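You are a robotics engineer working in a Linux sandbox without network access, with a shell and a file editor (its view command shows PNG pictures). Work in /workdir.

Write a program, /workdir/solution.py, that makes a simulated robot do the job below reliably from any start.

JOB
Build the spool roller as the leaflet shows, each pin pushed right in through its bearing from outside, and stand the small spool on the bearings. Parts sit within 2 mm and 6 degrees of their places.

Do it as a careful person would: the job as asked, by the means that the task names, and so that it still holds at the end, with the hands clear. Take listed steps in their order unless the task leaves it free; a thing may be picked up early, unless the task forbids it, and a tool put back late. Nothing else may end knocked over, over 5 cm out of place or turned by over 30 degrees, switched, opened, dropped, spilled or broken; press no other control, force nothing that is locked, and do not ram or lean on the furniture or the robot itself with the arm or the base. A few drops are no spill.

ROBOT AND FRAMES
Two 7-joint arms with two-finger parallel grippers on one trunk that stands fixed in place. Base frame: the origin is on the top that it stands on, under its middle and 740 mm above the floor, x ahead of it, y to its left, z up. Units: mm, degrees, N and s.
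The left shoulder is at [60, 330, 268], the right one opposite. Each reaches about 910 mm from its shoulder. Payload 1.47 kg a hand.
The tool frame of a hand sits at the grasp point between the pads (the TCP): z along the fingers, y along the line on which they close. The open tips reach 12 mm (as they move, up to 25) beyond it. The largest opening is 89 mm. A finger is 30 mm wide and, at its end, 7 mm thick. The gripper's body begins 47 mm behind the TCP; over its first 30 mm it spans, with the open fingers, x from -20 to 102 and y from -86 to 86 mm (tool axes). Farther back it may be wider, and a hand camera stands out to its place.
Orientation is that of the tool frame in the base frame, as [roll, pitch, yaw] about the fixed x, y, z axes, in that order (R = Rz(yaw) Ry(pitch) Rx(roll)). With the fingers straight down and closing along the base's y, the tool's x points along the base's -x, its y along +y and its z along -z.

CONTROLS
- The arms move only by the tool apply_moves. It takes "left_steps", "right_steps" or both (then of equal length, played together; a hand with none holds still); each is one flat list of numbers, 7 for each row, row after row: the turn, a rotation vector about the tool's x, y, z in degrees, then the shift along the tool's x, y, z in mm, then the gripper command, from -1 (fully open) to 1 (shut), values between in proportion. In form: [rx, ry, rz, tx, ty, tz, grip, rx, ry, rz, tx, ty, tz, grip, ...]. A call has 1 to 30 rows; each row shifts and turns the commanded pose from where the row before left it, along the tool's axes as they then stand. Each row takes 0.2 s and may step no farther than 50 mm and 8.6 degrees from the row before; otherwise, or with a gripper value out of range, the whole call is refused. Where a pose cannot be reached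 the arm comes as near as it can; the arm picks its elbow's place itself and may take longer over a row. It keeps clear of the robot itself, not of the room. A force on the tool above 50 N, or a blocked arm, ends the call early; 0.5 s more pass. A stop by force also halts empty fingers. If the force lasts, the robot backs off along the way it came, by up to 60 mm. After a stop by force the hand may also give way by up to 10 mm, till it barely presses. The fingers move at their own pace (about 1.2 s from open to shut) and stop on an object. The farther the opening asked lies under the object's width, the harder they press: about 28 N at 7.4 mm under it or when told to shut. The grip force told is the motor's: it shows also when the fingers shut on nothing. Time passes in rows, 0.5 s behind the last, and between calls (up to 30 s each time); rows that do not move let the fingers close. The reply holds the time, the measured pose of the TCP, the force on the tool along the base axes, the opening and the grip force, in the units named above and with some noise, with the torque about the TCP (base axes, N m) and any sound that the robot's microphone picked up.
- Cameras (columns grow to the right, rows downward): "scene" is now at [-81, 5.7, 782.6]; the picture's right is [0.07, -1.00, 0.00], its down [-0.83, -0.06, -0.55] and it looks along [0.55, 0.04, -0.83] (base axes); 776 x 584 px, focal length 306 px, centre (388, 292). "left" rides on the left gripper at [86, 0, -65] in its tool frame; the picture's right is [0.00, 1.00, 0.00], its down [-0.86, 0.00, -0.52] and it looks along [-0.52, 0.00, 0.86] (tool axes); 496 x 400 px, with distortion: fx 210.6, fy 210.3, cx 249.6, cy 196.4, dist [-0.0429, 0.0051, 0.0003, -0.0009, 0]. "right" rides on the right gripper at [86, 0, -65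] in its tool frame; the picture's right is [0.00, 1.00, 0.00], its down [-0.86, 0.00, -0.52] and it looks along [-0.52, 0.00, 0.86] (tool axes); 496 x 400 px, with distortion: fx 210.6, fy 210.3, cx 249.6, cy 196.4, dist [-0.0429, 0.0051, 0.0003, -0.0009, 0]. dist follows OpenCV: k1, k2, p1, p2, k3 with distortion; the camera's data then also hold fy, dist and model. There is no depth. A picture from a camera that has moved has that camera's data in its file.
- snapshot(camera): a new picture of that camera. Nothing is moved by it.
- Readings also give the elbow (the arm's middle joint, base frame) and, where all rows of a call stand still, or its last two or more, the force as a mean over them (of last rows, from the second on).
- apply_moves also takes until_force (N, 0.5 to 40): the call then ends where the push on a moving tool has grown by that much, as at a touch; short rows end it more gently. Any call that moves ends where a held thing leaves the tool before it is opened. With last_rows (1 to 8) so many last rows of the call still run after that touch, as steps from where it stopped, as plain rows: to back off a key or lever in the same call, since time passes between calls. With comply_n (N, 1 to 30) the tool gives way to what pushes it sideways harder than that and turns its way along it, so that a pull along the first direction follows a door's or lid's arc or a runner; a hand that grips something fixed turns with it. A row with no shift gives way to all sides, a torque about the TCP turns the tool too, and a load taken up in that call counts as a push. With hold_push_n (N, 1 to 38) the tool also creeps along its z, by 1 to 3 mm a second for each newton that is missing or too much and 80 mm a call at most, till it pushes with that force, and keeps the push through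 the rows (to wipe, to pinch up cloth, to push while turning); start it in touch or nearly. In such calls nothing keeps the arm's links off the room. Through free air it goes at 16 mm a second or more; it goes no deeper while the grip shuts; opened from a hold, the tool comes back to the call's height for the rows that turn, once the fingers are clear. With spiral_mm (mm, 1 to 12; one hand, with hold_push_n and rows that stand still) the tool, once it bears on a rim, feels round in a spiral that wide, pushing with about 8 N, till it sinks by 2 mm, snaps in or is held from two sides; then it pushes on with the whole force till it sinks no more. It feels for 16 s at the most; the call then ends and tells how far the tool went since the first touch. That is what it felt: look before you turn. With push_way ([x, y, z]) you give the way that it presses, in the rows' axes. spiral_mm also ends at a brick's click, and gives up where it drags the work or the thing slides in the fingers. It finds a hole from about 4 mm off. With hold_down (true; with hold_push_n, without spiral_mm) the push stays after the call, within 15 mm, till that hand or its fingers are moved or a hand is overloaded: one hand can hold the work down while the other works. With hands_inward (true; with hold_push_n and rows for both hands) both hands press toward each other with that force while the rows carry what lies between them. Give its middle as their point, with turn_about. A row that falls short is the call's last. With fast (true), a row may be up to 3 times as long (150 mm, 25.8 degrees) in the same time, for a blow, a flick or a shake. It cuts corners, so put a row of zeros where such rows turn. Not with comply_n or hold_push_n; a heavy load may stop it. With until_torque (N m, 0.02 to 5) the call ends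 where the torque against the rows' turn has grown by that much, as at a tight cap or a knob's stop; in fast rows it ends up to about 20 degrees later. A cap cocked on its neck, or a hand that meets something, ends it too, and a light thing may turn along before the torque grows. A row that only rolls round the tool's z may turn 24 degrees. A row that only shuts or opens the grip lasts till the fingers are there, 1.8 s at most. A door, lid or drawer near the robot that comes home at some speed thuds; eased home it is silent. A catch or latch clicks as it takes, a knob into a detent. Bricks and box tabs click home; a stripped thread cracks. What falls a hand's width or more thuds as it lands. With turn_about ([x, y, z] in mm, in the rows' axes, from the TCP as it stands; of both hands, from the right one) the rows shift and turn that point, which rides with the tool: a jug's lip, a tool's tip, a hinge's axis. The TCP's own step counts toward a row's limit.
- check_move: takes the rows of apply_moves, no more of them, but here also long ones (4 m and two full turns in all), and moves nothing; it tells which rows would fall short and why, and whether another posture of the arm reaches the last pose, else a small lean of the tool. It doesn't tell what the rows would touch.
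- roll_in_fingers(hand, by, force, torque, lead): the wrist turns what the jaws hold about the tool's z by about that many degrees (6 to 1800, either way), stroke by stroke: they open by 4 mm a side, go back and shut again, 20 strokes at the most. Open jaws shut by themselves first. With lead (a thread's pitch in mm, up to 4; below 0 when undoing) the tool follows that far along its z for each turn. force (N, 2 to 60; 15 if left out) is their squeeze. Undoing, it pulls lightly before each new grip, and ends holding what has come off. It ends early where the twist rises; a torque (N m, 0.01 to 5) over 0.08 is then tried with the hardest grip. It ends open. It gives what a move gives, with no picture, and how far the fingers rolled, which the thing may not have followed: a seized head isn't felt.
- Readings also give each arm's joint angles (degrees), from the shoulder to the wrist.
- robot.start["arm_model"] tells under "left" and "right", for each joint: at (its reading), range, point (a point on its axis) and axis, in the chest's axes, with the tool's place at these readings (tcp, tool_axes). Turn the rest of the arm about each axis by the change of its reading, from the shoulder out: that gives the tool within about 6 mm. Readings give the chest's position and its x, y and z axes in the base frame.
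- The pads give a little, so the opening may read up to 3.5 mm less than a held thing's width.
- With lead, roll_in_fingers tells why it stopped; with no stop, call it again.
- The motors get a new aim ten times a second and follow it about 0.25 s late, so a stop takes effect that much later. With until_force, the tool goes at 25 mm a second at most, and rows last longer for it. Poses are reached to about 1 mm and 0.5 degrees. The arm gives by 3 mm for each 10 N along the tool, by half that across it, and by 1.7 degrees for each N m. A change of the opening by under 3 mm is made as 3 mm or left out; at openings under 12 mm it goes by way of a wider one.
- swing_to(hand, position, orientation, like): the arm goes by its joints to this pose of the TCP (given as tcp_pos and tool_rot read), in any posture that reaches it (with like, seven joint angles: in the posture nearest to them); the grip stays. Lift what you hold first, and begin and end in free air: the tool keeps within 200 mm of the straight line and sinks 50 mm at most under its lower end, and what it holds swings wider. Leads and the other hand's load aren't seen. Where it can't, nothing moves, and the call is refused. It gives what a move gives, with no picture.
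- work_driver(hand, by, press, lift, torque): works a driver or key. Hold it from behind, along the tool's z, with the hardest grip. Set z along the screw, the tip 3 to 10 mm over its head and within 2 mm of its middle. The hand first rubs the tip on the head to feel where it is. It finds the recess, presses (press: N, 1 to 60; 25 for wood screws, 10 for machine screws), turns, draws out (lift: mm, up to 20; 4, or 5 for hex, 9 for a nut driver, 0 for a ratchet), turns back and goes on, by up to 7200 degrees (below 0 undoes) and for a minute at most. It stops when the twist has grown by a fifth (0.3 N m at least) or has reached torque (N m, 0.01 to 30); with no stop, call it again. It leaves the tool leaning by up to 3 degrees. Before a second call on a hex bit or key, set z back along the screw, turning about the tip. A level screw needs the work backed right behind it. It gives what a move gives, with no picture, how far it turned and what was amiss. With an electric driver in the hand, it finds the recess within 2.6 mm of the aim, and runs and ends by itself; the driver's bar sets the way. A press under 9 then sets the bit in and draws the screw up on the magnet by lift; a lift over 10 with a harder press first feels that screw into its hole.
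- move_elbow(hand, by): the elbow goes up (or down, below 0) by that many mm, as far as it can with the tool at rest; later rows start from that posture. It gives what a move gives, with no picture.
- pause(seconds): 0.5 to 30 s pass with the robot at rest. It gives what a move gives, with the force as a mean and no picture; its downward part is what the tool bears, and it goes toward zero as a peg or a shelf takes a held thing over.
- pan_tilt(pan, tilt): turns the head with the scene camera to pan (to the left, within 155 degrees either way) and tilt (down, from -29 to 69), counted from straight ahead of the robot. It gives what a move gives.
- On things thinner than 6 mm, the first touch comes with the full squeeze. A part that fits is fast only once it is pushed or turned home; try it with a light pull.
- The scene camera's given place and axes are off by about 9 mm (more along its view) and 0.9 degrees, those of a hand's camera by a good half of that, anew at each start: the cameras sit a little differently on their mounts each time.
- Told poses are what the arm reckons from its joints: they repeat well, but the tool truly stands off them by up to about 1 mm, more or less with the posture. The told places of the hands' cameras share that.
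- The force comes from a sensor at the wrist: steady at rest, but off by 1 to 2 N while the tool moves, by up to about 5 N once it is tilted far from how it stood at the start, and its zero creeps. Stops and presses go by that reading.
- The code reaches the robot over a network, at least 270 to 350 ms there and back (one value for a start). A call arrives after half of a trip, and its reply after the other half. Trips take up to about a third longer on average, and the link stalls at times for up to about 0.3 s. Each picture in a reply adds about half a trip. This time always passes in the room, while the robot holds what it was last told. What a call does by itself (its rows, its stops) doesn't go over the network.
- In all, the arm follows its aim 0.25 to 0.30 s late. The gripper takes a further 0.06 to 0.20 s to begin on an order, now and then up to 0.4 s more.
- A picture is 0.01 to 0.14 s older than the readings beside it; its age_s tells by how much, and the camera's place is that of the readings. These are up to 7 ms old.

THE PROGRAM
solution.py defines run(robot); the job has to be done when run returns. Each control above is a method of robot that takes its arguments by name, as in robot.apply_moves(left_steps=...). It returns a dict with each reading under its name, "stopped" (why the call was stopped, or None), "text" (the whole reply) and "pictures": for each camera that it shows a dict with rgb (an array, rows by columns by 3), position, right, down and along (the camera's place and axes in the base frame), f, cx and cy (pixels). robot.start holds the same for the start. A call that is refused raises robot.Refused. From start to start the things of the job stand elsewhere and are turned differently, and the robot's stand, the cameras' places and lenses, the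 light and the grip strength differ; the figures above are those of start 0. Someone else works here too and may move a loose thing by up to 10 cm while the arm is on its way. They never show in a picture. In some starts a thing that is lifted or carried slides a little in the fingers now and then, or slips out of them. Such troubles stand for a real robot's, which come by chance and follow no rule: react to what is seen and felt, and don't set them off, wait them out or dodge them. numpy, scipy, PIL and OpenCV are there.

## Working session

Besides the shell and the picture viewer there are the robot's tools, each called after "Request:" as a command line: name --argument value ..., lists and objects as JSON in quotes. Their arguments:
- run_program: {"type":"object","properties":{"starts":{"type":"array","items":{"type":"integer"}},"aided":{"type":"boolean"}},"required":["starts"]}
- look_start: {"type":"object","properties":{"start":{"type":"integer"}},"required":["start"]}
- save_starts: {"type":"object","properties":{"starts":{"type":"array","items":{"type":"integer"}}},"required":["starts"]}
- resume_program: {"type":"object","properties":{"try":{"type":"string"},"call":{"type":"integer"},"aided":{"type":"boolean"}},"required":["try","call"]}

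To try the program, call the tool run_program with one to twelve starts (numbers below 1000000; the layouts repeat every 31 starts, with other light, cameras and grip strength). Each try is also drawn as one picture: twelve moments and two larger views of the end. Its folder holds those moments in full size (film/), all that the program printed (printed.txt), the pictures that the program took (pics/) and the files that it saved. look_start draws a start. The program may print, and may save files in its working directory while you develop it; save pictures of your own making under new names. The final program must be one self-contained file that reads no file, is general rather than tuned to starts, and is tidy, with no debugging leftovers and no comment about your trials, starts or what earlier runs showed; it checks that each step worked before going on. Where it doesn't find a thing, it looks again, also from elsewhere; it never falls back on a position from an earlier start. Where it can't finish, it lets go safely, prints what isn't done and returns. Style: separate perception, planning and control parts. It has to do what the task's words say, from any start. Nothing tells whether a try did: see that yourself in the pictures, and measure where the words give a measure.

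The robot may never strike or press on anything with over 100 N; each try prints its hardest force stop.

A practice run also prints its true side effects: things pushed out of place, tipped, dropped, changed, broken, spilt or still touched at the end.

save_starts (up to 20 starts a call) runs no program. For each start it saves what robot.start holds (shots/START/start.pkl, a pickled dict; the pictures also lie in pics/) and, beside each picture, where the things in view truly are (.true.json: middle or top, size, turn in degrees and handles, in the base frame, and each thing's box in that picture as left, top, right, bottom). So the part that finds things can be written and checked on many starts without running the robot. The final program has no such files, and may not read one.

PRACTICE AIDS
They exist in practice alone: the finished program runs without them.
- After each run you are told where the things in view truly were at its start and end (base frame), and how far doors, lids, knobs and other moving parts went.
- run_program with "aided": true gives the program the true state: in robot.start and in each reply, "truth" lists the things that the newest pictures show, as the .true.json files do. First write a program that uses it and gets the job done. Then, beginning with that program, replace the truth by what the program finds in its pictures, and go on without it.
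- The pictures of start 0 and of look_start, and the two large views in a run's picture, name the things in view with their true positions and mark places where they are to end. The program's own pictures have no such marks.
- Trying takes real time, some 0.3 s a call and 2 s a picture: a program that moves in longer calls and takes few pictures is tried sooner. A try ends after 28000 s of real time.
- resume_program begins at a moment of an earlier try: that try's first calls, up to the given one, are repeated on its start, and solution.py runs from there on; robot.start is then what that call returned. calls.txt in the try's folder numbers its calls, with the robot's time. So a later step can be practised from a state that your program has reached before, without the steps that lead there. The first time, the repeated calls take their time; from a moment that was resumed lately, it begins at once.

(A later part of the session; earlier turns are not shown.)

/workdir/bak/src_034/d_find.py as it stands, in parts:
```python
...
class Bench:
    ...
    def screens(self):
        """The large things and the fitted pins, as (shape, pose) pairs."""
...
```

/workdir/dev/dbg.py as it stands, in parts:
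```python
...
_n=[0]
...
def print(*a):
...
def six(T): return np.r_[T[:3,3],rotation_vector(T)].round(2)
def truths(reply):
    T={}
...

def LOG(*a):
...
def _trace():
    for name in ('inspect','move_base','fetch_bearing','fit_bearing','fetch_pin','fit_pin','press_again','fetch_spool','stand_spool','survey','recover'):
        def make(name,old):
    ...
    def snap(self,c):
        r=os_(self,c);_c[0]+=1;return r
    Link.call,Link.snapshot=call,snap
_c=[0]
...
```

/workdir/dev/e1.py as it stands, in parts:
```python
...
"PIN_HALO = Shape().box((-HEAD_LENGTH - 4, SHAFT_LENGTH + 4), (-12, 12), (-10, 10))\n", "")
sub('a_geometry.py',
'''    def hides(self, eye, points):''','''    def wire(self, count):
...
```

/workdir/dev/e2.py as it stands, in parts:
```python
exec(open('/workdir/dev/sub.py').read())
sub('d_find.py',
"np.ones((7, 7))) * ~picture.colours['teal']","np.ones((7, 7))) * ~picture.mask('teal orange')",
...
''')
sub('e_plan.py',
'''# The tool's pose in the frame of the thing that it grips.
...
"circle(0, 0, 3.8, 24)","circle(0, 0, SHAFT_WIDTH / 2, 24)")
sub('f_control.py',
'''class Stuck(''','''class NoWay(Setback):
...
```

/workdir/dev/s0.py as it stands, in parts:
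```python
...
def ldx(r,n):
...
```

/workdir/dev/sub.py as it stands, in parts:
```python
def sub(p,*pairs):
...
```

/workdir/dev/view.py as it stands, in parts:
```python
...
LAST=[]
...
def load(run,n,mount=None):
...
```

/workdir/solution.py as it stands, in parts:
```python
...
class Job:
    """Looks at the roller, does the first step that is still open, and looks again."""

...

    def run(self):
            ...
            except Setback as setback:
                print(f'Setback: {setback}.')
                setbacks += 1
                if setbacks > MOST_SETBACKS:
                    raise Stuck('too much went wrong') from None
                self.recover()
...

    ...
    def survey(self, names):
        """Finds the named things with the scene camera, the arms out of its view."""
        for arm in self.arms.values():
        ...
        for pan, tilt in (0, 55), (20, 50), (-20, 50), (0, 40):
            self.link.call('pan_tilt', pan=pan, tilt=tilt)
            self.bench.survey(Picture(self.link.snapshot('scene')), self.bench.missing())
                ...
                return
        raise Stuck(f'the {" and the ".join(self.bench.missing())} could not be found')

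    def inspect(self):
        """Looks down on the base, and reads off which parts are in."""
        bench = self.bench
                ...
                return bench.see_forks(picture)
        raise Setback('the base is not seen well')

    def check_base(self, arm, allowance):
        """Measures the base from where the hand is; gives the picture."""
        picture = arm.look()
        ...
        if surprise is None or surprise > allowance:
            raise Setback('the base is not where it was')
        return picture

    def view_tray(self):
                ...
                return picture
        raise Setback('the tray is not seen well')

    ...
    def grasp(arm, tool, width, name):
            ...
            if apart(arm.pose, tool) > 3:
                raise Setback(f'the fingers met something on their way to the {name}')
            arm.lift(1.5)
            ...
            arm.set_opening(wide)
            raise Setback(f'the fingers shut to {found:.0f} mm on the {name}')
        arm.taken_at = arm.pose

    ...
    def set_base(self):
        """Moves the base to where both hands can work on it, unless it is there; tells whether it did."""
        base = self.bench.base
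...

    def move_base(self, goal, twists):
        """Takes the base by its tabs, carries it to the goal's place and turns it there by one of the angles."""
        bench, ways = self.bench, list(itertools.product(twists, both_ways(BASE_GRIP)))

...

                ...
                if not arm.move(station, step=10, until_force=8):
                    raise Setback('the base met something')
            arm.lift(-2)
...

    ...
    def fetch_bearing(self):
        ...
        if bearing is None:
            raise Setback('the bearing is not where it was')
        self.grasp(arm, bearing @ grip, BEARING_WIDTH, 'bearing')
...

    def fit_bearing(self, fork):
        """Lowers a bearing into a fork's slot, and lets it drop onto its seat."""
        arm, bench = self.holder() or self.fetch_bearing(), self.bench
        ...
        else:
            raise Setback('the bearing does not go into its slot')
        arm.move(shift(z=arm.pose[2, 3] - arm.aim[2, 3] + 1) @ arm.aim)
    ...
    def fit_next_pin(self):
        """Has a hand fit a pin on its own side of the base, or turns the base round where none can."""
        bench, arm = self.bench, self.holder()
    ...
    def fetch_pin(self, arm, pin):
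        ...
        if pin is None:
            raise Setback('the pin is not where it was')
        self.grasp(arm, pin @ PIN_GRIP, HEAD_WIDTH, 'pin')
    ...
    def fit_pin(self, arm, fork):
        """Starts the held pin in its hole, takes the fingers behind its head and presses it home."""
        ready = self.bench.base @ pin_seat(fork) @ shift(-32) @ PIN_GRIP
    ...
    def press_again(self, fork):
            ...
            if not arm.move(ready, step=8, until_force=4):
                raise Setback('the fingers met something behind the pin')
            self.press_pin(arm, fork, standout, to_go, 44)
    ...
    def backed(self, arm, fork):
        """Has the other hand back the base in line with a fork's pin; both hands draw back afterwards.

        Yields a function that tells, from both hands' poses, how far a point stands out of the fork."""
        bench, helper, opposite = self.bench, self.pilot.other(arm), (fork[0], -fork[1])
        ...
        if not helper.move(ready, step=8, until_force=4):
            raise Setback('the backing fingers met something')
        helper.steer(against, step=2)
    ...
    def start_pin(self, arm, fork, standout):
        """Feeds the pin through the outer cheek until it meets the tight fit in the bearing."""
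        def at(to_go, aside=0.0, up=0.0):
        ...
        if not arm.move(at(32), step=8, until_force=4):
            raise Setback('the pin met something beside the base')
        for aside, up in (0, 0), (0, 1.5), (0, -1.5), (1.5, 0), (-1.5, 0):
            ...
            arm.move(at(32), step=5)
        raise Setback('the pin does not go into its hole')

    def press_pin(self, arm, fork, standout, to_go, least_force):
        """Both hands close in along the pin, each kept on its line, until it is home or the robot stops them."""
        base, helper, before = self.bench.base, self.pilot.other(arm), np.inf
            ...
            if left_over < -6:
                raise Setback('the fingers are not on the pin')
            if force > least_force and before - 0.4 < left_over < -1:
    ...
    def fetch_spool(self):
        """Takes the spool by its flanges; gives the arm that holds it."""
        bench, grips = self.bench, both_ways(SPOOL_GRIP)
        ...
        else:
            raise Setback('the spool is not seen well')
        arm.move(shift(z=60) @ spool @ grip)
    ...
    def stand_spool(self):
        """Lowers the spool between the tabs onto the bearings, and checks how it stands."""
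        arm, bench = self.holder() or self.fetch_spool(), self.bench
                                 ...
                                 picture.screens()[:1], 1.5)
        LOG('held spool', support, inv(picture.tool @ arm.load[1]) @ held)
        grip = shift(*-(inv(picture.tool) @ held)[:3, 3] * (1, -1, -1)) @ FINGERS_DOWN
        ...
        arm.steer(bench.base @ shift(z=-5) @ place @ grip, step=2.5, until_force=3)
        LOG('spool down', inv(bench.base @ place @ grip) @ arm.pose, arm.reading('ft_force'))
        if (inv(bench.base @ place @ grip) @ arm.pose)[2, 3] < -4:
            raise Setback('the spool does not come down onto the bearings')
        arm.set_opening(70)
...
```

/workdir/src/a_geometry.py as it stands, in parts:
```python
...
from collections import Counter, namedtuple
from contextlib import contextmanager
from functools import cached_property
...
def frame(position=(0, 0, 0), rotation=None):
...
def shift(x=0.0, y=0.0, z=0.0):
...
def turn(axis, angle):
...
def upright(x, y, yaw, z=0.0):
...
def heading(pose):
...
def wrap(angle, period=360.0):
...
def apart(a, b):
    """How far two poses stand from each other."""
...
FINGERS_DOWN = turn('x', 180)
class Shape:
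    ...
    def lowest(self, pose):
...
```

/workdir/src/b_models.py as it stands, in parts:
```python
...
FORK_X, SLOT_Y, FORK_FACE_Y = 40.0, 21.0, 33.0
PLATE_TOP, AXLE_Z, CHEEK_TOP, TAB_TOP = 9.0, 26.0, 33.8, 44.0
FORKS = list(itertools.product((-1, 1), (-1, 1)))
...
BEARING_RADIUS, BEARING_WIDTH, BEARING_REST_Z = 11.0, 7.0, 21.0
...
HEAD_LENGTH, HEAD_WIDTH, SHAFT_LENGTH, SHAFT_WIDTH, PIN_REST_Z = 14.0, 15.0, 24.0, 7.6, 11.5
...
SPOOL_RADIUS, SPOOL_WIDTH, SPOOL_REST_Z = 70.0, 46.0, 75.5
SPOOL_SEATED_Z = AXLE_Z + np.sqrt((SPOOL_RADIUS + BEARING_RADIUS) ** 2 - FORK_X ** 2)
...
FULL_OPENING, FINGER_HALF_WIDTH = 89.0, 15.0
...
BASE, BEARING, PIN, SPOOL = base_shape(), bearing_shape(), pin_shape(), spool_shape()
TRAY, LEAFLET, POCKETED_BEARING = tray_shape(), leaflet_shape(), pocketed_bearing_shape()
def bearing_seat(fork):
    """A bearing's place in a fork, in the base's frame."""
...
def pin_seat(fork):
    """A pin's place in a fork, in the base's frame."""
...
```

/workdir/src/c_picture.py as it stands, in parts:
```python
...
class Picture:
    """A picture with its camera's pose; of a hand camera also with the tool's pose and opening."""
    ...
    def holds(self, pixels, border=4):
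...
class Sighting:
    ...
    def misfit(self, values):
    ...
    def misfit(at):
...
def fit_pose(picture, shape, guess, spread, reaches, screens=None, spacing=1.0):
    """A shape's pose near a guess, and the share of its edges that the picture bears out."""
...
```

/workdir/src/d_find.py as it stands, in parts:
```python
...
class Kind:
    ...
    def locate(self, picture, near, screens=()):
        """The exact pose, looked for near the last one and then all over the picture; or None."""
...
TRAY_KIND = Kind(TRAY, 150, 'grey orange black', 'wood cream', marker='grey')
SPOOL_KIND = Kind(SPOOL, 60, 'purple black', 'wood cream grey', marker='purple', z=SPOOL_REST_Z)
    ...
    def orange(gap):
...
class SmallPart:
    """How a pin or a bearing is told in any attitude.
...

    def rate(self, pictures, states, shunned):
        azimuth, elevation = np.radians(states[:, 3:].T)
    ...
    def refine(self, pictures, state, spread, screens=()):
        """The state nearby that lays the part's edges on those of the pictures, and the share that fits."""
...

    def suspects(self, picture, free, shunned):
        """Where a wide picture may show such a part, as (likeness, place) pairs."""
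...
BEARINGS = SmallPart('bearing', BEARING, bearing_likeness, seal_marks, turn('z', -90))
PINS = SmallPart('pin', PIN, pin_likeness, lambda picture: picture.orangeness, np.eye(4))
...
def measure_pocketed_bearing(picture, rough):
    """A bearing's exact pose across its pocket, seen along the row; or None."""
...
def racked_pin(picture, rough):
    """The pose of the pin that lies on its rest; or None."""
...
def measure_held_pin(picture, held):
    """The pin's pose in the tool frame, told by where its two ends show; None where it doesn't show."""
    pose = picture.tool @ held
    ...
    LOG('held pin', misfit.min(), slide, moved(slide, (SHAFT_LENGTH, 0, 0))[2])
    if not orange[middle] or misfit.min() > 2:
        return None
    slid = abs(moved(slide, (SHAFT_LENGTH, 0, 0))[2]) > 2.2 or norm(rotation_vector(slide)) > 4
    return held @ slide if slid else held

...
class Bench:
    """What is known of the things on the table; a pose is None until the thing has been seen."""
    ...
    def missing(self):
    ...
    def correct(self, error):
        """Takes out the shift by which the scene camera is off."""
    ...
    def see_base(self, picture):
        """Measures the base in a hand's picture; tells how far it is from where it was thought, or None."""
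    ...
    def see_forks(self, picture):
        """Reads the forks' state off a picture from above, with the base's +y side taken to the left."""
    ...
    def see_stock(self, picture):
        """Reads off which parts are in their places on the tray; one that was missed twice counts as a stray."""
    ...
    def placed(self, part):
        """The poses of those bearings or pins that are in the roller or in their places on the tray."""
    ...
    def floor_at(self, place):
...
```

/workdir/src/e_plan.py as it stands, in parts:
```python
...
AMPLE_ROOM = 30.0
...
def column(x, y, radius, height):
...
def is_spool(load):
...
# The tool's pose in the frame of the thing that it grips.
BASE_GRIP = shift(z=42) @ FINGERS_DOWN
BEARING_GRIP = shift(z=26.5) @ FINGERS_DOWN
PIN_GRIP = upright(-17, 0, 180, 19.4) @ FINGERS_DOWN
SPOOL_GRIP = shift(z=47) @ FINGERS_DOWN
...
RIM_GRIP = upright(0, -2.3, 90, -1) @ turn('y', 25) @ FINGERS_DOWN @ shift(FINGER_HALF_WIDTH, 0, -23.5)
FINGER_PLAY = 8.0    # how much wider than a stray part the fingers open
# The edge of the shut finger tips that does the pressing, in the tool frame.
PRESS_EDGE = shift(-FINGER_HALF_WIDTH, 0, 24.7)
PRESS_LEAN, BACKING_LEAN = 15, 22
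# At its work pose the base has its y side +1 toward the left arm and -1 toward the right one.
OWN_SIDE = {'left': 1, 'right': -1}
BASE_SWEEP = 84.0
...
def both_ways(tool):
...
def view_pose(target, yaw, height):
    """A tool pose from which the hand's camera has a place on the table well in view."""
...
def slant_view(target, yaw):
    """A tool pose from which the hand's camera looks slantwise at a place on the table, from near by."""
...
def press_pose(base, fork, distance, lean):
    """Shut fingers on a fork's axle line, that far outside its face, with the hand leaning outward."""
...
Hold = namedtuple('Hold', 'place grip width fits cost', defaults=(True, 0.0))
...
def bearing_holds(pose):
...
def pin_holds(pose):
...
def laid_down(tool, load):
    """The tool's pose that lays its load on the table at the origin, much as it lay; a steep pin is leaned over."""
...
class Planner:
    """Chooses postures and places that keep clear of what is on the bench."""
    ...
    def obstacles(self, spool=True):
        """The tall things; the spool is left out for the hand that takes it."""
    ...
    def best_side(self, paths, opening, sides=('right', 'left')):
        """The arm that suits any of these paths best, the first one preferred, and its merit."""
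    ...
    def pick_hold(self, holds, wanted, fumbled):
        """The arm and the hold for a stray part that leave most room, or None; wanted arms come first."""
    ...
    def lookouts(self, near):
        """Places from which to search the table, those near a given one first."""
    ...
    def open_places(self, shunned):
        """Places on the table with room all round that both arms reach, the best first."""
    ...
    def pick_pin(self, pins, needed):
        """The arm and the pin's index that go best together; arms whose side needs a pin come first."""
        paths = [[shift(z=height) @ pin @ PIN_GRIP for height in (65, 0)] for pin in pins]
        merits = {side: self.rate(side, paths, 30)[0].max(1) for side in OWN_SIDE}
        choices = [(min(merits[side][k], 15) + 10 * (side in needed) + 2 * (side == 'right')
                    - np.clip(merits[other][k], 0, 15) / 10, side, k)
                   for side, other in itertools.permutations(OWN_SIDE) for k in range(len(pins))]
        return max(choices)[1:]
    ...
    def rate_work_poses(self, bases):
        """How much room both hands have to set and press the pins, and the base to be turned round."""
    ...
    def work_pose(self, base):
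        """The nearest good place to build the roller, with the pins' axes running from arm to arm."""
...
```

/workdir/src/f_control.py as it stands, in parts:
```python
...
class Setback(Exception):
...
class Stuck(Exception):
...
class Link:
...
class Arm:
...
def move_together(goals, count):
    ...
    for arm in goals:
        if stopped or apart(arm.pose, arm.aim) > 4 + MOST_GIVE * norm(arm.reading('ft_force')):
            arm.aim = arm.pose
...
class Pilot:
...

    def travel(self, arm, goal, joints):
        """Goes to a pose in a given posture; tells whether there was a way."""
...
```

```bash
cd /workdir && cat > src/g_job.py <<'E'


# ======================================================================================
# The job
# ======================================================================================

PIN_HOME = 1.2          # a pin that stands out less than this is right in
FORCE_LIMIT = 50.0      # the force at which the robot stops itself


class Job:
    """Looks at the roller, does the first step that is still open, and looks again."""

    def __init__(self, robot):
        self.link, self.bench = Link(robot), Bench()
        self.planner = Planner(robot.start, self.bench)
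        self.pilot = Pilot(self.link, self.planner)
        self.arms = self.pilot.arms
        self.surveyed = self.corrected = self.built = self.done = False
        self.tries = Counter()
        self.fumbled = []    # tool poses at which a stray part was not caught

    def run(self):
        self.bench.survey(Picture(self.link.reply['pictures']['scene']), ['leaflet'])
        try:
            self.work()
        except Stuck as stuck:
            print(f'Not done: {stuck}. {len(self.empty_forks())} bearings, '
                  f'{len(FORKS) - len(self.bench.pins) + len(self.proud_pins())} pins and the spool are not in place.')
        for arm in sorted(self.arms.values(), key=lambda hand: hand.load is None):
            self.clear_hand(arm)

    def work(self):
        shaken = False
        while not self.done:
            try:
                if shaken:
                    self.recover()
                shaken = False
                self.allow(50, 'the steps lead nowhere')
                self.next_step()
            except Setback as setback:
                print(f'Setback: {setback}.')
                self.allow(20, 'too much went wrong')
                shaken = True

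    def allow(self, most, reason):
        """Counts a try, and gives up for this reason after so many."""
        self.tries[reason] += 1
        if self.tries[reason] > most:
            raise Stuck(reason)

    def empty_forks(self):
        return [fork for fork in FORKS if fork not in self.bench.bearings]

    def proud_pins(self):
        return [fork for fork, standout in self.bench.pins.items() if standout > PIN_HOME]

    def next_step(self):
        if self.bench.missing():
            self.survey(self.bench.missing() if self.surveyed else list(self.bench.KINDS))
        if self.holder() and self.holder().makeshift:
            self.put_down(self.holder())
        if self.built:
            return self.stand_spool()
        self.inspect()
        empty, proud = self.empty_forks(), self.proud_pins()
        if not empty and not proud and len(self.bench.pins) == len(FORKS):
            self.built = True
        elif self.set_base():
            pass
        elif empty:
            self.fit_bearing(empty[0])
        elif proud:
            self.press_again(proud[0])
        else:
            self.fit_next_pin()

    def recover(self):
        """Notes what has left the fingers, and brings low hands up out of the work."""
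        self.link.call('pause', seconds=2)
        for arm in self.arms.values():
            if arm.lost_load:
                if is_spool(arm.load):
                    self.bench.spool = None
                self.bench.lost_at = arm.pose[:3, 3]
                arm.release(40)
            if arm.pose[2, 3] < 90:
                arm.lift(90 - arm.pose[2, 3], step=10)

    def clear_hand(self, arm):
        """Puts down what a hand still holds, and takes it well away from the work."""
        for _ in range(3):
            try:
                self.recover()
                if arm.load is not None:
                    self.put_down(arm)
                return self.pilot.park(arm)
            except Setback as setback:
                print(f'Setback: {setback}.')

    # Looking --------------------------------------------------------------------------

    def survey(self, names):
        """Finds the named things with the scene camera, the arms out of its view."""
        for arm in self.arms.values():
            self.pilot.park(arm)
        for name in names:
            setattr(self.bench, name, None)
        for pan, tilt in (0, 55), (20, 50), (-20, 50), (0, 40):
            self.link.call('pan_tilt', pan=pan, tilt=tilt)
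            self.bench.survey(Picture(self.link.snapshot('scene')), self.bench.missing())
            if not self.bench.missing():
                self.surveyed = True
                return
        raise Stuck(f'the {" and the ".join(self.bench.missing())} could not be found')

    def inspect(self):
        """Looks down on the base, and reads off which parts are in."""
        bench = self.bench
        arm = self.pilot.alone(self.holder() or self.arms['right'])
        for _ in range(4):
            thought = bench.base
            self.pilot.go(arm, [[view_pose(thought[:2, 3], heading(thought) + way, 115)] for way in (0, 180)],
                          arm.opening)
            picture = arm.look()
            surprise = bench.see_base(picture)
            if surprise is None:
                self.survey(['base'])
                continue
            if not self.corrected and apart(bench.base, thought) < 35:
                bench.correct((bench.base - thought)[:2, 3])
            self.corrected = True
            if surprise < 20:
                return bench.see_forks(picture)
        raise Setback('the base is not seen well')

    def check_base(self, arm, allowance):
        """Measures the base from where the hand is; gives the picture."""
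        picture = arm.look()
        surprise = self.bench.see_base(picture)
        if surprise is None or surprise > allowance:
            raise Setback('the base is not where it was')
        return picture

    def view_tray(self):
        """Looks at the whole tray from the pins' side, and reads off which parts are on it."""
        arm, bench = self.pilot.alone(self.arms['right']), self.bench
        for _ in range(3):
            thought = bench.tray
            self.pilot.go(arm, [[thought @ upright(0, -10, -90, 200) @ FINGERS_DOWN]], arm.opening)
            picture = arm.look()
            tray = TRAY_KIND.locate(picture, thought, [(LEAFLET, bench.leaflet)])
            if tray is None:
                self.survey(['tray'])
                continue
            bench.tray = upright(*tray[:2, 3], heading(tray))
            if apart(tray, thought) < 30:
                return bench.see_stock(picture)
        raise Setback('the tray is not seen well')

    def look_from(self, choices):
        """One hand's pictures, one from each choice of tool poses to which it finds a way."""
        everywhere = [[pose] for poses in choices for pose in poses]
        side, merit = self.planner.best_side(everywhere, SEARCH_OPENING, self.pilot.busy_first())
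        pictures = []
        for poses in choices if merit > 0 else ():
            arm = self.pilot.alone(self.arms[side])
            arm.set_opening(SEARCH_OPENING)
            with suppress(NoWay):
                self.pilot.go(arm, [[pose] for pose in poses], SEARCH_OPENING)
                pictures.append(arm.look())
        return pictures

    def find_stray(self, part):
        """Searches the table outward from where a part was lost, looking round the likeliest place after each view."""
        bench, suspects, cleared = self.bench, [], []
        for count, lookout in enumerate(self.planner.lookouts(bench.tray[:3, 3] if bench.lost_at is None
                                                              else bench.lost_at)):
            yaw = 100 * (count + self.tries[f'a {part.name} is lost'])
            for picture in self.look_from([[view_pose(lookout, yaw + way, 150) for way in (0, 180, 90, -90)]]):
                suspects += bench.suspects(part, picture)
            suspects = [fit for fit in suspects if all(norm(fit[1] - place) > 12 for place in cleared)]
            LOG('suspects', np.array([[fit[0], *fit[1]] for fit in suspects]))
            if suspects:
                _, place = max(suspects, key=lambda fit: fit[0])
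                pictures = self.look_from([[slant_view(place, yaw + third + aside) for aside in (0, 25, -25, 50, -50)]
                                           for third in (0, 120, 240)])
                state = part.measure(pictures, place, bench) if len(pictures) > 1 else None
                if state is not None:
                    bench.lost_at = state[:3]
                    return state
                cleared.append(place)
        self.allow(1, f'a {part.name} is lost')
        raise Setback(f'a {part.name} is not found')

    # Gripping -------------------------------------------------------------------------

    def holder(self):
        return next((arm for arm in self.arms.values() if arm.load is not None), None)

    @staticmethod
    def grasp(arm, hold, name):
        """Comes down on a thing with open fingers and shuts them on it; gives its pose in the tool frame."""
        tool, wide = hold.place @ hold.grip, arm.opening
        if not arm.steer(tool, step=5, until_force=4):
            if apart(arm.pose, tool) > 3:
                raise Setback(f'the fingers met something on their way to the {name}')
            arm.move(shift(z=arm.pose[2, 3] - arm.aim[2, 3] + 0.7) @ arm.aim)
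        arm.set_opening(0)
        LOG('grasp', inv(tool) @ arm.pose, arm.opening, arm.reading('ft_force'))
        if not hold.width - 3 < arm.opening < hold.width + 1.5:
            found = arm.opening
            arm.set_opening(wide)
            raise Setback(f'the fingers shut to {found:.0f} mm on the {name}')
        arm.taken_at, arm.makeshift, held = arm.pose, not hold.fits, inv(hold.grip)
        held[[0, 2], 3] = (inv(arm.pose) @ hold.place)[[0, 2], 3]
        return held

    def put_down(self, arm):
        """Puts the spool back where it was taken, or lays a small part on an open place of the table."""
        goals, among = [arm.taken_at], None
        if not is_spool(arm.load):
            laid, places = laid_down(arm.taken_at, arm.load), self.planner.open_places(arm.taken_at[:3, 3])
            goals = [upright(*place[:2], yaw) @ laid for place in places[:3] for yaw in (0, 60, -60, 120, -120, 180)]
            among = self.planner.obstacles() + [column(*self.bench.base[:2, 3], BASE_SWEEP, TAB_TOP)]
        paths = [[shift(z=60) @ goal, goal] for goal in goals]
        goal = goals[self.pilot.go(self.pilot.alone(arm), paths, arm.opening, among)]
        if arm.move(shift(z=14) @ goal, step=8, until_force=3):
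            arm.steer(shift(z=0.3) @ goal, step=2.5, until_force=3)
        self.bench.lost_at = (goal @ arm.load[1])[:3, 3]
        arm.release(arm.opening + 12)
        arm.lift(60, step=15)

    def fetch_stray(self, part, holds, wanted):
        """Finds and takes a part that has left its place; one that lies awkwardly is first laid down elsewhere."""
        for _ in range(3):
            state = self.find_stray(part)
            pick = self.planner.pick_hold(holds(part.pose(state)), wanted, self.fumbled)
            if pick is None:
                self.allow(3, f'a {part.name} lies where the fingers cannot get at it')
                raise Setback(f'the fingers have no room at the {part.name}')
            arm, hold = self.pilot.alone(self.arms[pick[0]]), pick[1]
            tool = hold.place @ hold.grip
            self.fumbled.append(tool)
            self.pilot.go(arm, [[shift(z=50) @ tool, tool]], hold.width + FINGER_PLAY)
            arm.set_opening(hold.width + FINGER_PLAY)
            arm.move(shift(z=22) @ tool, step=10, until_force=5)
            closer, support = part.refine([arm.look()], state, (1, 1, 0, 0, 0), [(BASE, self.bench.base)])
            LOG('closer', support, closer - state)
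            if support > 0.5:
                hold = hold._replace(place=shift(*(closer - state)[:3]) @ hold.place)
            arm.load = part.shape, self.grasp(arm, hold, part.name)
            self.fumbled.pop()
            arm.lift(60, step=12)
            if hold.fits:
                return arm
            self.put_down(arm)
        raise Setback(f'the {part.name} cannot be taken so that it fits')

    @contextmanager
    def taking(self, part, index):
        """Counts a miss against a part's place on the tray unless the part is taken from it."""
        self.bench.misses[part, index] += 1
        self.bench.lost_at = self.bench.stock[part][index][:3, 3]
        yield self.bench.stock[part][index]
        self.bench.misses[part, index] -= 1
        del self.bench.stock[part][index]

    # The base -------------------------------------------------------------------------

    def set_base(self):
        """Moves the base to where both hands can work on it, unless it is there; tells whether it did."""
        base = self.bench.base
        merit = self.planner.rate_work_poses([base])[0] if abs(heading(base)) < 50 else -np.inf
        if merit > AMPLE_ROOM / 2:
            return False
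        goal, best = self.planner.work_pose(base)
        LOG('work pose', merit, best, goal)
        if merit > best - 8:
            return False
        self.move_base(goal, [wrap(heading(goal) - heading(base), 180)])
        return True

    def move_base(self, goal, twists):
        """Takes the base by its tabs, carries it to the goal's place and turns it there by one of the angles."""
        bench, ways = self.bench, list(itertools.product(twists, both_ways(BASE_GRIP)))

        def path(angle, grip):
            there = upright(*goal[:2, 3], heading(bench.base), bench.base[2, 3] + 2)
            return ([shift(z=55) @ bench.base @ grip, bench.base @ grip]
                    + [there @ turn('z', angle * share) @ grip for share in np.linspace(0, 1, 5)])

        paths = [path(*way) for way in ways]
        free_first = sorted(('right', 'left'), key=lambda side: self.arms[side].load is not None)
        arm = self.pilot.alone(self.arms[self.planner.best_side(paths, 82, free_first)[0]])
        if arm.load is not None:
            self.put_down(arm)
        angle, grip = ways[self.pilot.go(arm, paths, 82)]
        arm.set_opening(82)
        self.check_base(arm, 10)
        above, _, *stations = path(angle, grip)
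        arm.move(above)
        self.grasp(arm, Hold(bench.base, grip, BASE_GRIP_WIDTH), 'base')
        try:
            arm.lift(2)
            for station in stations[::2]:
                if not arm.move(station, step=10, until_force=8):
                    raise Setback('the base met something')
            arm.lift(-2)
        finally:
            bench.base = arm.pose @ inv(grip)
            arm.set_opening(82)
        arm.lift(55)

    # The bearings ---------------------------------------------------------------------

    def fetch_bearing(self):
        """Takes a bearing, a stray one first; gives the arm that holds it."""
        self.view_tray()
        if len(self.bench.placed(BEARINGS)) < len(FORKS):
            return self.fetch_stray(BEARINGS, bearing_holds, OWN_SIDE)
        with self.taking(BEARINGS, min(self.bench.stock[BEARINGS])) as rough:
            paths = [[shift(z=height) @ place @ BEARING_GRIP for height in (50, 0)] for place in both_ways(rough)]
            arm = self.pilot.alone(self.arms[self.planner.best_side(paths, 22)[0]])
            rough = both_ways(rough)[self.pilot.go(arm, paths, 22)]
            arm.set_opening(22)
            arm.move(shift(z=22) @ rough @ BEARING_GRIP, step=10, until_force=5)
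            bearing = measure_pocketed_bearing(arm.look(), rough)
            if bearing is None:
                raise Setback('the bearing is not where it was')
            arm.load = BEARING, self.grasp(arm, Hold(bearing, BEARING_GRIP, BEARING_WIDTH), 'bearing')
        arm.lift(55, step=12)
        return arm

    def fit_bearing(self, fork):
        """Lowers a bearing into a fork's slot as far as the fingers allow, and lets it drop onto its seat."""
        arm, bench = self.holder() or self.fetch_bearing(), self.bench
        grip, entry = inv(arm.load[1]), CHEEK_TOP + BEARING_RADIUS - AXLE_Z
        stride, least_depth = (0.8, 2) if arm.opening > 2 * BEARING_WIDTH else (0.5, 6)

        def over(height, aside=0.0):
            return bench.base @ seat @ shift(0, aside, height) @ grip

        seats = both_ways(bearing_seat(fork))[::-fork[0]]
        paths = [[shift(z=height) @ bench.base @ seat @ grip for height in (50, 5)] for seat in seats]
        seat = seats[self.pilot.go(arm, paths, arm.opening)]
        self.check_base(arm, 10)
        for aside in stride * np.array([0, 1, -1, 2, -2, 3, -3]):
            arm.steer(over(entry + 9), step=10, until_force=4)
            self.check_base(arm, 6)
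            arm.steer(over(entry + 5, aside), step=2, until_force=4)
            arm.steer(over(entry + 1.5, aside), step=2, until_force=4)
            arm.steer(over(3, aside), step=2.5, until_force=3)
            LOG('bearing in', aside, inv(bench.base @ seat) @ arm.pose @ inv(grip))
            if arm.pose[2, 3] < over(entry - least_depth)[2, 3]:
                break
        else:
            arm.makeshift = True
            raise Setback('the bearing does not go into its slot')
        arm.move(shift(z=arm.pose[2, 3] - arm.aim[2, 3] + 0.7) @ arm.aim)
        bench.lost_at = over(0)[:3, 3]
        arm.release(arm.opening + 7)
        arm.lift(40)

    # The pins -------------------------------------------------------------------------

    def fit_next_pin(self):
        """Has a hand fit a pin on its own side of the base, or turns the base round where none can."""
        bench = self.bench
        vacant = {side: [fork for fork in FORKS if fork[1] == OWN_SIDE[side] and fork not in bench.pins]
                  for side in OWN_SIDE}
        arm = self.holder() or self.fetch_pin([side for side in vacant if vacant[side]])
        if arm is None or not vacant[arm.side]:
            self.move_base(bench.base, (180, -180))
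        else:
            self.fit_pin(arm, vacant[arm.side][0])

    def fetch_pin(self, wanted):
        """Takes a pin, a stray one first; gives the arm that holds it, or None where no wanted arm gets at one."""
        self.view_tray()
        if len(self.bench.placed(PINS)) < len(FORKS):
            return self.fetch_stray(PINS, pin_holds, wanted)
        side, index = self.planner.pick_pin(self.bench.stock[PINS], wanted)
        if side not in wanted:
            return None
        arm = self.pilot.alone(self.arms[side])
        with self.taking(PINS, index) as rough:
            self.pilot.go(arm, [[shift(z=height) @ rough @ PIN_GRIP for height in (65, 0)]], 30)
            arm.set_opening(30)
            arm.move(shift(z=24) @ rough @ PIN_GRIP, step=10, until_force=5)
            pin = racked_pin(arm.look(), rough)
            if pin is None:
                raise Setback('the pin is not where it was')
            arm.load = PIN, self.grasp(arm, Hold(pin, PIN_GRIP, HEAD_WIDTH), 'pin')
        arm.lift(70, step=12)
        return arm

    def fit_pin(self, arm, fork):
        """Starts the held pin in its hole, takes the fingers behind its head and presses it home."""
        ready = self.bench.base @ pin_seat(fork) @ shift(-32) @ inv(arm.load[1])
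        self.pilot.go(arm, [[shift(z=50) @ ready, ready]], 30)
        self.check_base(arm, 10)
        with self.backed(arm, fork) as standout:
            self.start_pin(arm, fork, standout)
            pin = arm.aim @ arm.load[1]
            self.bench.lost_at = pin[:3, 3]
            arm.release(26)
            arm.move(pin @ shift(-19) @ PIN_GRIP, step=8)
            arm.set_opening(0)
            self.press_pin(arm, fork, standout, 13, 25)

    def press_again(self, fork):
        self.allow(8, 'a pin does not go right in')
        if self.holder():
            self.put_down(self.holder())
        arm = self.pilot.alone(self.arms['left' if fork[1] == OWN_SIDE['left'] else 'right'])
        to_go = self.bench.pins[fork]
        ready = press_pose(self.bench.base, fork, HEAD_LENGTH + to_go + 6, PRESS_LEAN)
        self.pilot.go(arm, [[shift(z=50) @ ready, ready]], arm.opening)
        arm.set_opening(0)
        self.check_base(arm, 10)
        with self.backed(arm, fork) as standout:
            if not arm.move(ready, step=8, until_force=4):
                raise Setback('the fingers met something behind the pin')
            self.press_pin(arm, fork, standout, to_go, 44)

    @contextmanager
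    def backed(self, arm, fork):
        """Has the other hand back the base in line with a fork's pin; both hands draw back afterwards.

        Yields a function that tells, from both hands' poses, how far a point stands out of the fork."""
        bench, helper, opposite = self.bench, self.pilot.other(arm), (fork[0], -fork[1])
        head = HEAD_LENGTH + max(bench.pins[opposite], 0) if opposite in bench.pins else 0
        ready, against = (press_pose(bench.base, opposite, head + gap, BACKING_LEAN) for gap in (6, -0.5))
        outward = bench.base[:3, 1] * fork[1]
        self.pilot.go(helper, [[shift(z=50) @ ready, ready]], helper.opening)
        helper.set_opening(0)
        if not helper.move(ready, step=8, until_force=4):
            raise Setback('the backing fingers met something')
        helper.steer(against, step=2)
        try:
            yield lambda point: (point - helper.pose @ PRESS_EDGE)[:3, 3] @ outward - 2 * FORK_FACE_Y - head
        finally:
            back = {arm: 30 if arm.load is not None and arm.pose[2, 3] < 70 else 7, helper: -7}
            move_together({hand: shift(*outward * way) @ hand.pose for hand, way in back.items()}, 8)
            move_together({hand: shift(z=55) @ hand.aim for hand in back}, 4)

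    def start_pin(self, arm, fork, standout):
        """Feeds the pin through the outer cheek until it meets the tight fit in the bearing."""
        def at(to_go, aside=0.0, up=0.0):
            return self.bench.base @ pin_seat(fork) @ shift(-to_go, aside, up + 0.6) @ inv(arm.load[1])

        if not arm.move(at(32), step=8, until_force=4):
            raise Setback('the pin met something beside the base')
        for aside, up in (0, 0), (0, 1.4), (0, -1.6), (1.5, 0), (-1.5, 0):
            arm.load = PIN, measure_held_pin(self.check_base(arm, 8), arm.load[1])
            arm.steer(at(28.5, aside, up), step=2)
            arm.steer(at(25.5, aside, up), step=2)
            arm.steer(at(4, aside, up), step=2.5, until_force=5)
            LOG('pin in', aside, up, standout(arm.pose @ arm.load[1]), inv(at(0)) @ arm.pose,
                self.bench.base[:3, :3].T @ arm.reading('ft_force'))
            if standout(arm.pose @ arm.load[1]) < 14:
                arm.move(shift(*(arm.pose - arm.aim)[:3, 3]) @ arm.aim @ shift(2))
                return
            arm.move(at(32), step=5)
        arm.makeshift = True
        raise Setback('the pin does not go into its hole')

    def press_pin(self, arm, fork, standout, to_go, least_force):
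        """Both hands close in along the pin, each kept on its line, until it is home or the robot stops them."""
        base, helper, before = self.bench.base, self.pilot.other(arm), np.inf
        arm.move(press_pose(base, fork, HEAD_LENGTH + to_go + 4, PRESS_LEAN), step=5, until_force=6)
        for _ in range(40):
            force = max(norm(hand.reading('ft_force')) for hand in (arm, helper))
            left_over = standout(arm.pose @ PRESS_EDGE) - HEAD_LENGTH
            LOG('press', force, left_over, *[(inv(base) @ hand.pose @ PRESS_EDGE)[:3, 3].round(1) for hand in (arm, helper)], *[(base[:3, :3].T @ hand.reading('ft_force')).round() for hand in (arm, helper)])
            if left_over < -6:
                raise Setback('the fingers are not on the pin')
            if force > least_force and before - 0.4 < left_over < -0.3:
                return
            before, stride, goals = left_over, np.clip(0.2 * (FORCE_LIMIT - force) - 0.3, 0.8, 3), {}
            for hand, side in (arm, fork[1]), (helper, -fork[1]):
                x, _, z = (inv(base) @ hand.pose @ PRESS_EDGE)[:3, 3]
                rise = 0.7 * (AXLE_Z - z) + 0.15 * hand.reading('ft_force')[2]
                goals[hand] = shift(*base[:3, :3] @ (0.5 * (fork[0] * FORK_X - x), -side * stride, rise)) @ hand.aim
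            if not move_together(goals, 1):
                return

    # The spool ------------------------------------------------------------------------

    def fetch_spool(self):
        """Takes the spool by its flanges; gives the arm that holds it."""
        bench, grips = self.bench, both_ways(SPOOL_GRIP)
        among = self.planner.obstacles(spool=False)
        arm = self.pilot.alone(self.arms['left'])
        for _ in range(4):
            thought = bench.spool
            paths = [[shift(z=height) @ thought @ grip for height in (100, 0)] for grip in grips]
            grip = grips[self.pilot.go(arm, paths, FULL_OPENING, among=among)]
            arm.set_opening(FULL_OPENING)
            spool = SPOOL_KIND.locate(arm.look(), thought, [(LEAFLET, bench.leaflet)])
            if spool is None:
                self.survey(['spool'])
                continue
            bench.spool = spool
            if apart(spool, thought) < 8 and abs(wrap(heading(spool) - heading(thought))) < 8:
                break
        else:
            raise Setback('the spool is not seen well')
        arm.move(shift(z=60) @ spool @ grip)
        arm.load = SPOOL, self.grasp(arm, Hold(spool, grip, SPOOL_WIDTH), 'spool')
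        arm.lift(80, step=10)
        return arm

    def stand_spool(self):
        """Lowers the spool between the tabs onto the bearings, and checks how it stands."""
        arm, bench = self.holder() or self.fetch_spool(), self.bench
        seat = shift(z=SPOOL_SEATED_Z)
        ways = [(aside, seat @ turn('z', angle)) for aside in (100, -100) for angle in (0, 180)]
        paths = [[bench.base @ shift(0, y, z) @ place @ SPOOL_GRIP for y, z in ((aside, 45), (0, 45), (0, 0))]
                 for aside, place in ways]
        aside, place = ways[self.pilot.go(arm, paths, arm.opening)]
        picture = self.check_base(arm, 25)
        held, support = fit_pose(picture, SPOOL, picture.tool @ arm.load[1], (3, 0.5, 3, 1, 0, 1), (8, 5, 3, 2, 1.5),
                                 picture.screens()[:1], 1.5)
        LOG('held spool', support, inv(picture.tool @ arm.load[1]) @ held)
        grip = shift(*-(inv(picture.tool) @ held)[:3, 3] * (1, -1, -1)) @ FINGERS_DOWN
        arm.move(bench.base @ shift(z=45) @ place @ grip, step=15)
        arm.steer(bench.base @ shift(z=22) @ place @ grip, step=5, until_force=3)
        arm.steer(bench.base @ shift(z=-5) @ place @ grip, step=2.5, until_force=3)
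        LOG('spool down', inv(bench.base @ place @ grip) @ arm.pose, arm.reading('ft_force'))
        if (inv(bench.base @ place @ grip) @ arm.pose)[2, 3] < -4:
            raise Setback('the spool does not come down onto the bearings')
        arm.release(70)
        bench.spool = bench.base @ place
        arm.lift(80, step=15)
        arm.move(bench.base @ shift(0, 0.7 * aside, 80) @ place @ grip)
        picture = arm.look()
        spool, support = fit_pose(picture, SPOOL, bench.spool, (3, 3, 3, 3, 0, 3), (8, 5, 3, 2, 1.5), spacing=1.5)
        bench.spool = spool
        LOG('spool', bench.see_base(picture), support, inv(bench.base @ place) @ spool)
        self.done = True


def run(robot):
    Job(robot).run()
E
cat > dev/e3.py <<'E'
exec(open('/workdir/dev/sub.py').read())
sub('a_geometry.py','from contextlib import contextmanager','from contextlib import contextmanager, suppress')
sub('d_find.py','''told by where its two ends show; None where it doesn't show."""''','''anew where its two ends show that it has slid."""''',
'''    if not orange[middle] or misfit.min() > 2:
        return None
''','','''    return held @ slide if slid else held''','''    return held @ slide if slid and orange[middle] and misfit.min() < 2 else held''')
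sub('e_plan.py','BASE_GRIP = shift(z=42) @ FINGERS_DOWN\n','BASE_GRIP, BASE_GRIP_WIDTH = shift(z=42) @ FINGERS_DOWN, 62.0\n',
'FINGER_PLAY = 8.0    # how much wider than a stray part the fingers open\n','FINGER_PLAY = 8.0        # how much wider than a stray part the fingers open\nSEARCH_OPENING = 60.0\n',
'''for height in (65, 0)] for pin in pins]''','''for height in (65, 0)] for pin in pins.values()]''',
'''np.clip(merits[other][k], 0, 15) / 10, side, k)
                   for side, other in itertools.permutations(OWN_SIDE) for k in range(len(pins))]''',
'''np.clip(merits[other][k], 0, 15) / 10, side, index)
                   for side, other in itertools.permutations(OWN_SIDE) for k, index in enumerate(pins)]''')
sub('f_control.py','''    def travel(self''','''    def busy_first(self):
        """Both sides, that of an arm at work first."""
        return sorted(('right', 'left'), key=lambda side: self.arms[side] in self.parked)

    def travel(self''')
E
python dev/e3.py
python - <<'E'
s=open('/workdir/dev/dbg.py').read()
s=s.replace("'survey','recover')","'survey','recover','fetch_stray','put_down','find_stray')")
s=s.replace("def truths(reply):","""_TR=[None]
def truths(reply):""")
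s=s.replace("""        r=os_(self,c);_c[0]+=1;return r""","""        self.call('pause',seconds=0.5); full=self.robot.snapshot(camera=c); _c[0]+=1
        if 'truth' in full: _pk.dump(full['truth'],open(f't{_n[0]+1:03d}.pkl','wb')); _TR[0]=full['truth']
        return full['pictures'][c]""")
s+='''
def _truth_log():
    old=SmallPart.measure
    def measure(self,pictures,place,bench):
        r=old(self,pictures,place,bench)
        T=[t for t in (_TR[0] or []) if self.name in t['name'] and norm(np.array(t['centre'][:2])-place[:2])<30]
        print('      measured',None if r is None else r.round(1),'truth',[(t['centre'],t['yaw'],t['tilt']) for t in T])
        return r
    SmallPart.measure=measure
_truth_log()
'''
open('/workdir/dev/dbg.py','w').write(s)
E
sh dev/mk.sh; cat > dev/h6.py <<'E'
exec(open('/workdir/dev/s0.py').read())
import time
for r in ('033_start5','033_start17','033_start23','033_start29'):
    d=pickle.load(open(f'/workdir/runs/{r}/state.pkl','rb')); sh=pickle.load(open(f'/workdir/runs/{r}/shots.pkl','rb'))
    b=Bench(); vars(b).update(d['bench']); b.see_stock(ldx(r,sh[0][0]))
    st=pickle.load(open(sorted(glob.glob(f'/workdir/shots/{r[9:]}/start.pkl'))[0],'rb')); P=Planner(st,b)
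    for t in d['truth']:
        c=np.array(t['centre'])
        if t['name']=='skate bearing':
            pose=BEARINGS.pose([*c,t['yaw']+90,90-min(t['tilt'],180-t['tilt'])]); 
            if t['tilt'] in(0,180): pose[2,3]=b.floor_at(c)+3.5
            H=bearing_holds(pose)
        elif t['name']=='axle pin': pose=PINS.pose([*c,t['yaw']-90,t['tilt']-90])@shift(-5); pose[2,3]+=max(0,b.floor_at(c)-PIN.lowest(pose)); H=pin_holds(pose)
        else: continue
        t0=time.time(); p=P.pick_hold(H,OWN_SIDE,[])
        print(r[4:],t['name'],c,t['yaw'],t['tilt'],'->',len(H),LAST[1],'%.1f'%LAST[2],*( (p[0],six(p[1].grip)[:3],p[1][2:],'lean %.0f'%np.degrees(np.arccos(-(p[1].place@p[1].grip)[2,2]))) if p else ()),'%.1fs'%(time.time()-t0))
    t0=time.time();print(P.open_places(np.zeros(3))[:3],b.base[:2,3],time.time()-t0)
E
python dev/h6.py
```

```text
start5 skate bearing [457.  -1.  20.] 98.0 90 -> 260 32 53.7 left [ 7.   0.  26.5] (7.0, True, 2.3333333333333335) lean 0 0.4s
start5 axle pin [476. -71.  23.] -29.0 90 -> 46 4 28.3 left [15.  -0.  21.2] (7.6, False, 1.1666666666666667) lean 0 0.2s
start5 skate bearing [ 416. -213.    8.] 115.0 0 -> 480 0 -inf 0.7s
start5 axle pin [ 493. -350.   11.] 90.0 90 -> 46 0 -inf 0.1s
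start5 skate bearing [ 409. -260.   15.] 81.0 90 -> 260 22 52.6 left [ 0.  0. 29.] (7.0, True, 2.5) lean 0 0.4s
start5 axle pin [ 424. -273.   11.] -35.0 90 -> 46 34 56.0 left [-17.    0.   19.4] (15.0, True, 0.0) lean 0 0.2s
start5 skate bearing [485. -71.  13.] -78.0 180 -> 480 0 -inf 0.7s
start5 axle pin [ 586. -165.    7.] 30.0 90 -> 46 46 56.0 left [-17.    0.   19.4] (15.0, True, 0.0) lean 0 0.2s
[[350.  60.   0.]
 [560.  90.   0.]
 [350.  90.   0.]] [471.43 -71.2 ] 0.07411861419677734
start17 skate bearing [ 421. -385.   21.] 97.0 90 -> 260 0 -inf 0.3s
start17 axle pin [ 508. -162.   13.] 131.0 95 -> 46 32 31.7 left [ 9.85 -0.   21.12] (7.6, False, 0.0) lean 0 0.2s
start17 skate bearing [ 460. -102.   11.] 132.0 90 -> 260 64 56.0 left [ 0.   0.  26.5] (7.0, True, 0.0) lean 0 0.5s
start17 axle pin [ 508. -317.   11.] 98.0 90 -> 46 0 -inf 0.1s
start17 skate bearing [ 432. -228.   15.] 116.0 90 -> 260 65 56.0 left [ 0.   0.  26.5] (7.0, True, 0.0) lean 0 0.5s
start17 axle pin [ 478. -290.   10.] 104.0 81 -> 46 46 55.4 right [-17.    0.   19.4] (15.0, True, 0.0) lean 9 0.3s
start17 skate bearing [469. -26.  20.] 82.0 90 -> 260 6 23.7 left [ 0.   21.23 13.96] (22.0, True, 3) lean 25 0.4s
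start17 axle pin [ 483. -207.   11.] 98.0 90 -> 46 18 53.7 left [-17.    0.   19.4] (15.0, True, 0.0) lean 0 0.2s
[[320. 270.   0.]
 [320. 300.   0.]
 [380.  90.   0.]] [505.96 -23.08] 0.07344603538513184
start23 skate bearing [304. -24.  11.] 171.0 90 -> 260 92 54.0 left [ 0.   0.  26.5] (7.0, True, 0.0) lean 30 0.5s
start23 axle pin [ 534. -420.   10.] 51.0 81 -> 46 40 51.0 right [-17.    0.   19.4] (15.0, True, 0.0) lean 9 0.2s
start23 skate bearing [ 413. -330.   15.] 86.0 90 -> 260 19 52.7 left [-7.   0.  26.5] (7.0, True, 2.3333333333333335) lean 15 0.3s
start23 axle pin [517. -30.  16.] 167.0 90 -> 46 4 23.9 left [15.   0.  21.2] (7.6, False, 1.1666666666666667) lean 0 0.2s
start23 skate bearing [ 474. -206.    8.] -132.0 180 -> 480 3 43.7 left [ 0.   21.23 13.96] (22.0, True, 3) lean 65 0.7s
start23 axle pin [ 454. -278.   11.] -131.0 90 -> 46 46 48.7 right [-17.    0.   21.9] (15.0, True, 2.5) lean 0 0.2s
start23 skate bearing [ 432. -215.    8.] 113.0 180 -> 480 54 48.7 left [ 0.   21.23 13.96] (22.0, True, 3) lean 65 0.8s
start23 axle pin [ 479. -234.   11.] 95.0 90 -> 46 18 49.2 left [-17.    0.   21.9] (15.0, True, 2.5) lean nan 0.2s
[[ 350. -120.    0.]
 [ 350.  -90.    0.]
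 [ 380.   90.    0.]] [513.95 -28.  ] 0.07264232635498047
start29 skate bearing [432. -65.   4.] -175.0 0 -> 480 250 48.7 left [ 0.   21.23 13.96] (22.0, True, 3) lean 65 1.1s
start29 axle pin [ 213. -213.   11.] 38.0 90 -> 46 0 -inf 0.1s
start29 skate bearing [325.  12.   4.] 27.0 0 -> 480 4 24.9 left [ 7.  21.2  0. ] (22.0, False, 1.1666666666666667) lean 0 0.7s
start29 axle pin [231. -87.  10.] 39.0 81 -> 46 0 -inf 0.1s
start29 skate bearing [348.  99.   4.] -102.0 0 -> 480 41 36.0 left [-0.  21.2  0. ] (22.0, False, 0.0) lean nan 0.7s
start29 axle pin [343.  17.  10.] -149.0 95 -> 46 20 30.0 left [-4.8 -0.  25.1] (15.0, False, 6.0) lean 0 0.2s
start29 skate bearing [334. -10.   9.] -57.0 35 -> 300 37 51.0 left [ 0.   21.23 13.96] (22.0, True, 3) lean 30 0.4s
start29 axle pin [544. -12.   7.] -137.0 90 -> 46 46 56.0 left [-17.    0.   19.4] (15.0, True, 0.0) lean 0 0.2s
[[530. -60.   0.]
 [560. -30.   0.]
 [500. -90.   0.]] [409.55  66.07] 0.07156753540039062/workdir/dev/h6.py:16: RuntimeWarning: invalid value encountered in arccos
  print(r[4:],t['name'],c,t['yaw'],t['tilt'],'->',len(H),LAST[1],'%.1f'%LAST[2],*( (p[0],six(p[1].grip)[:3],p[1][2:],'lean %.0f'%np.degrees(np.arccos(-(p[1].place@p[1].grip)[2,2]))) if p else ()),'%.1fs'%(time.time()-t0))
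```

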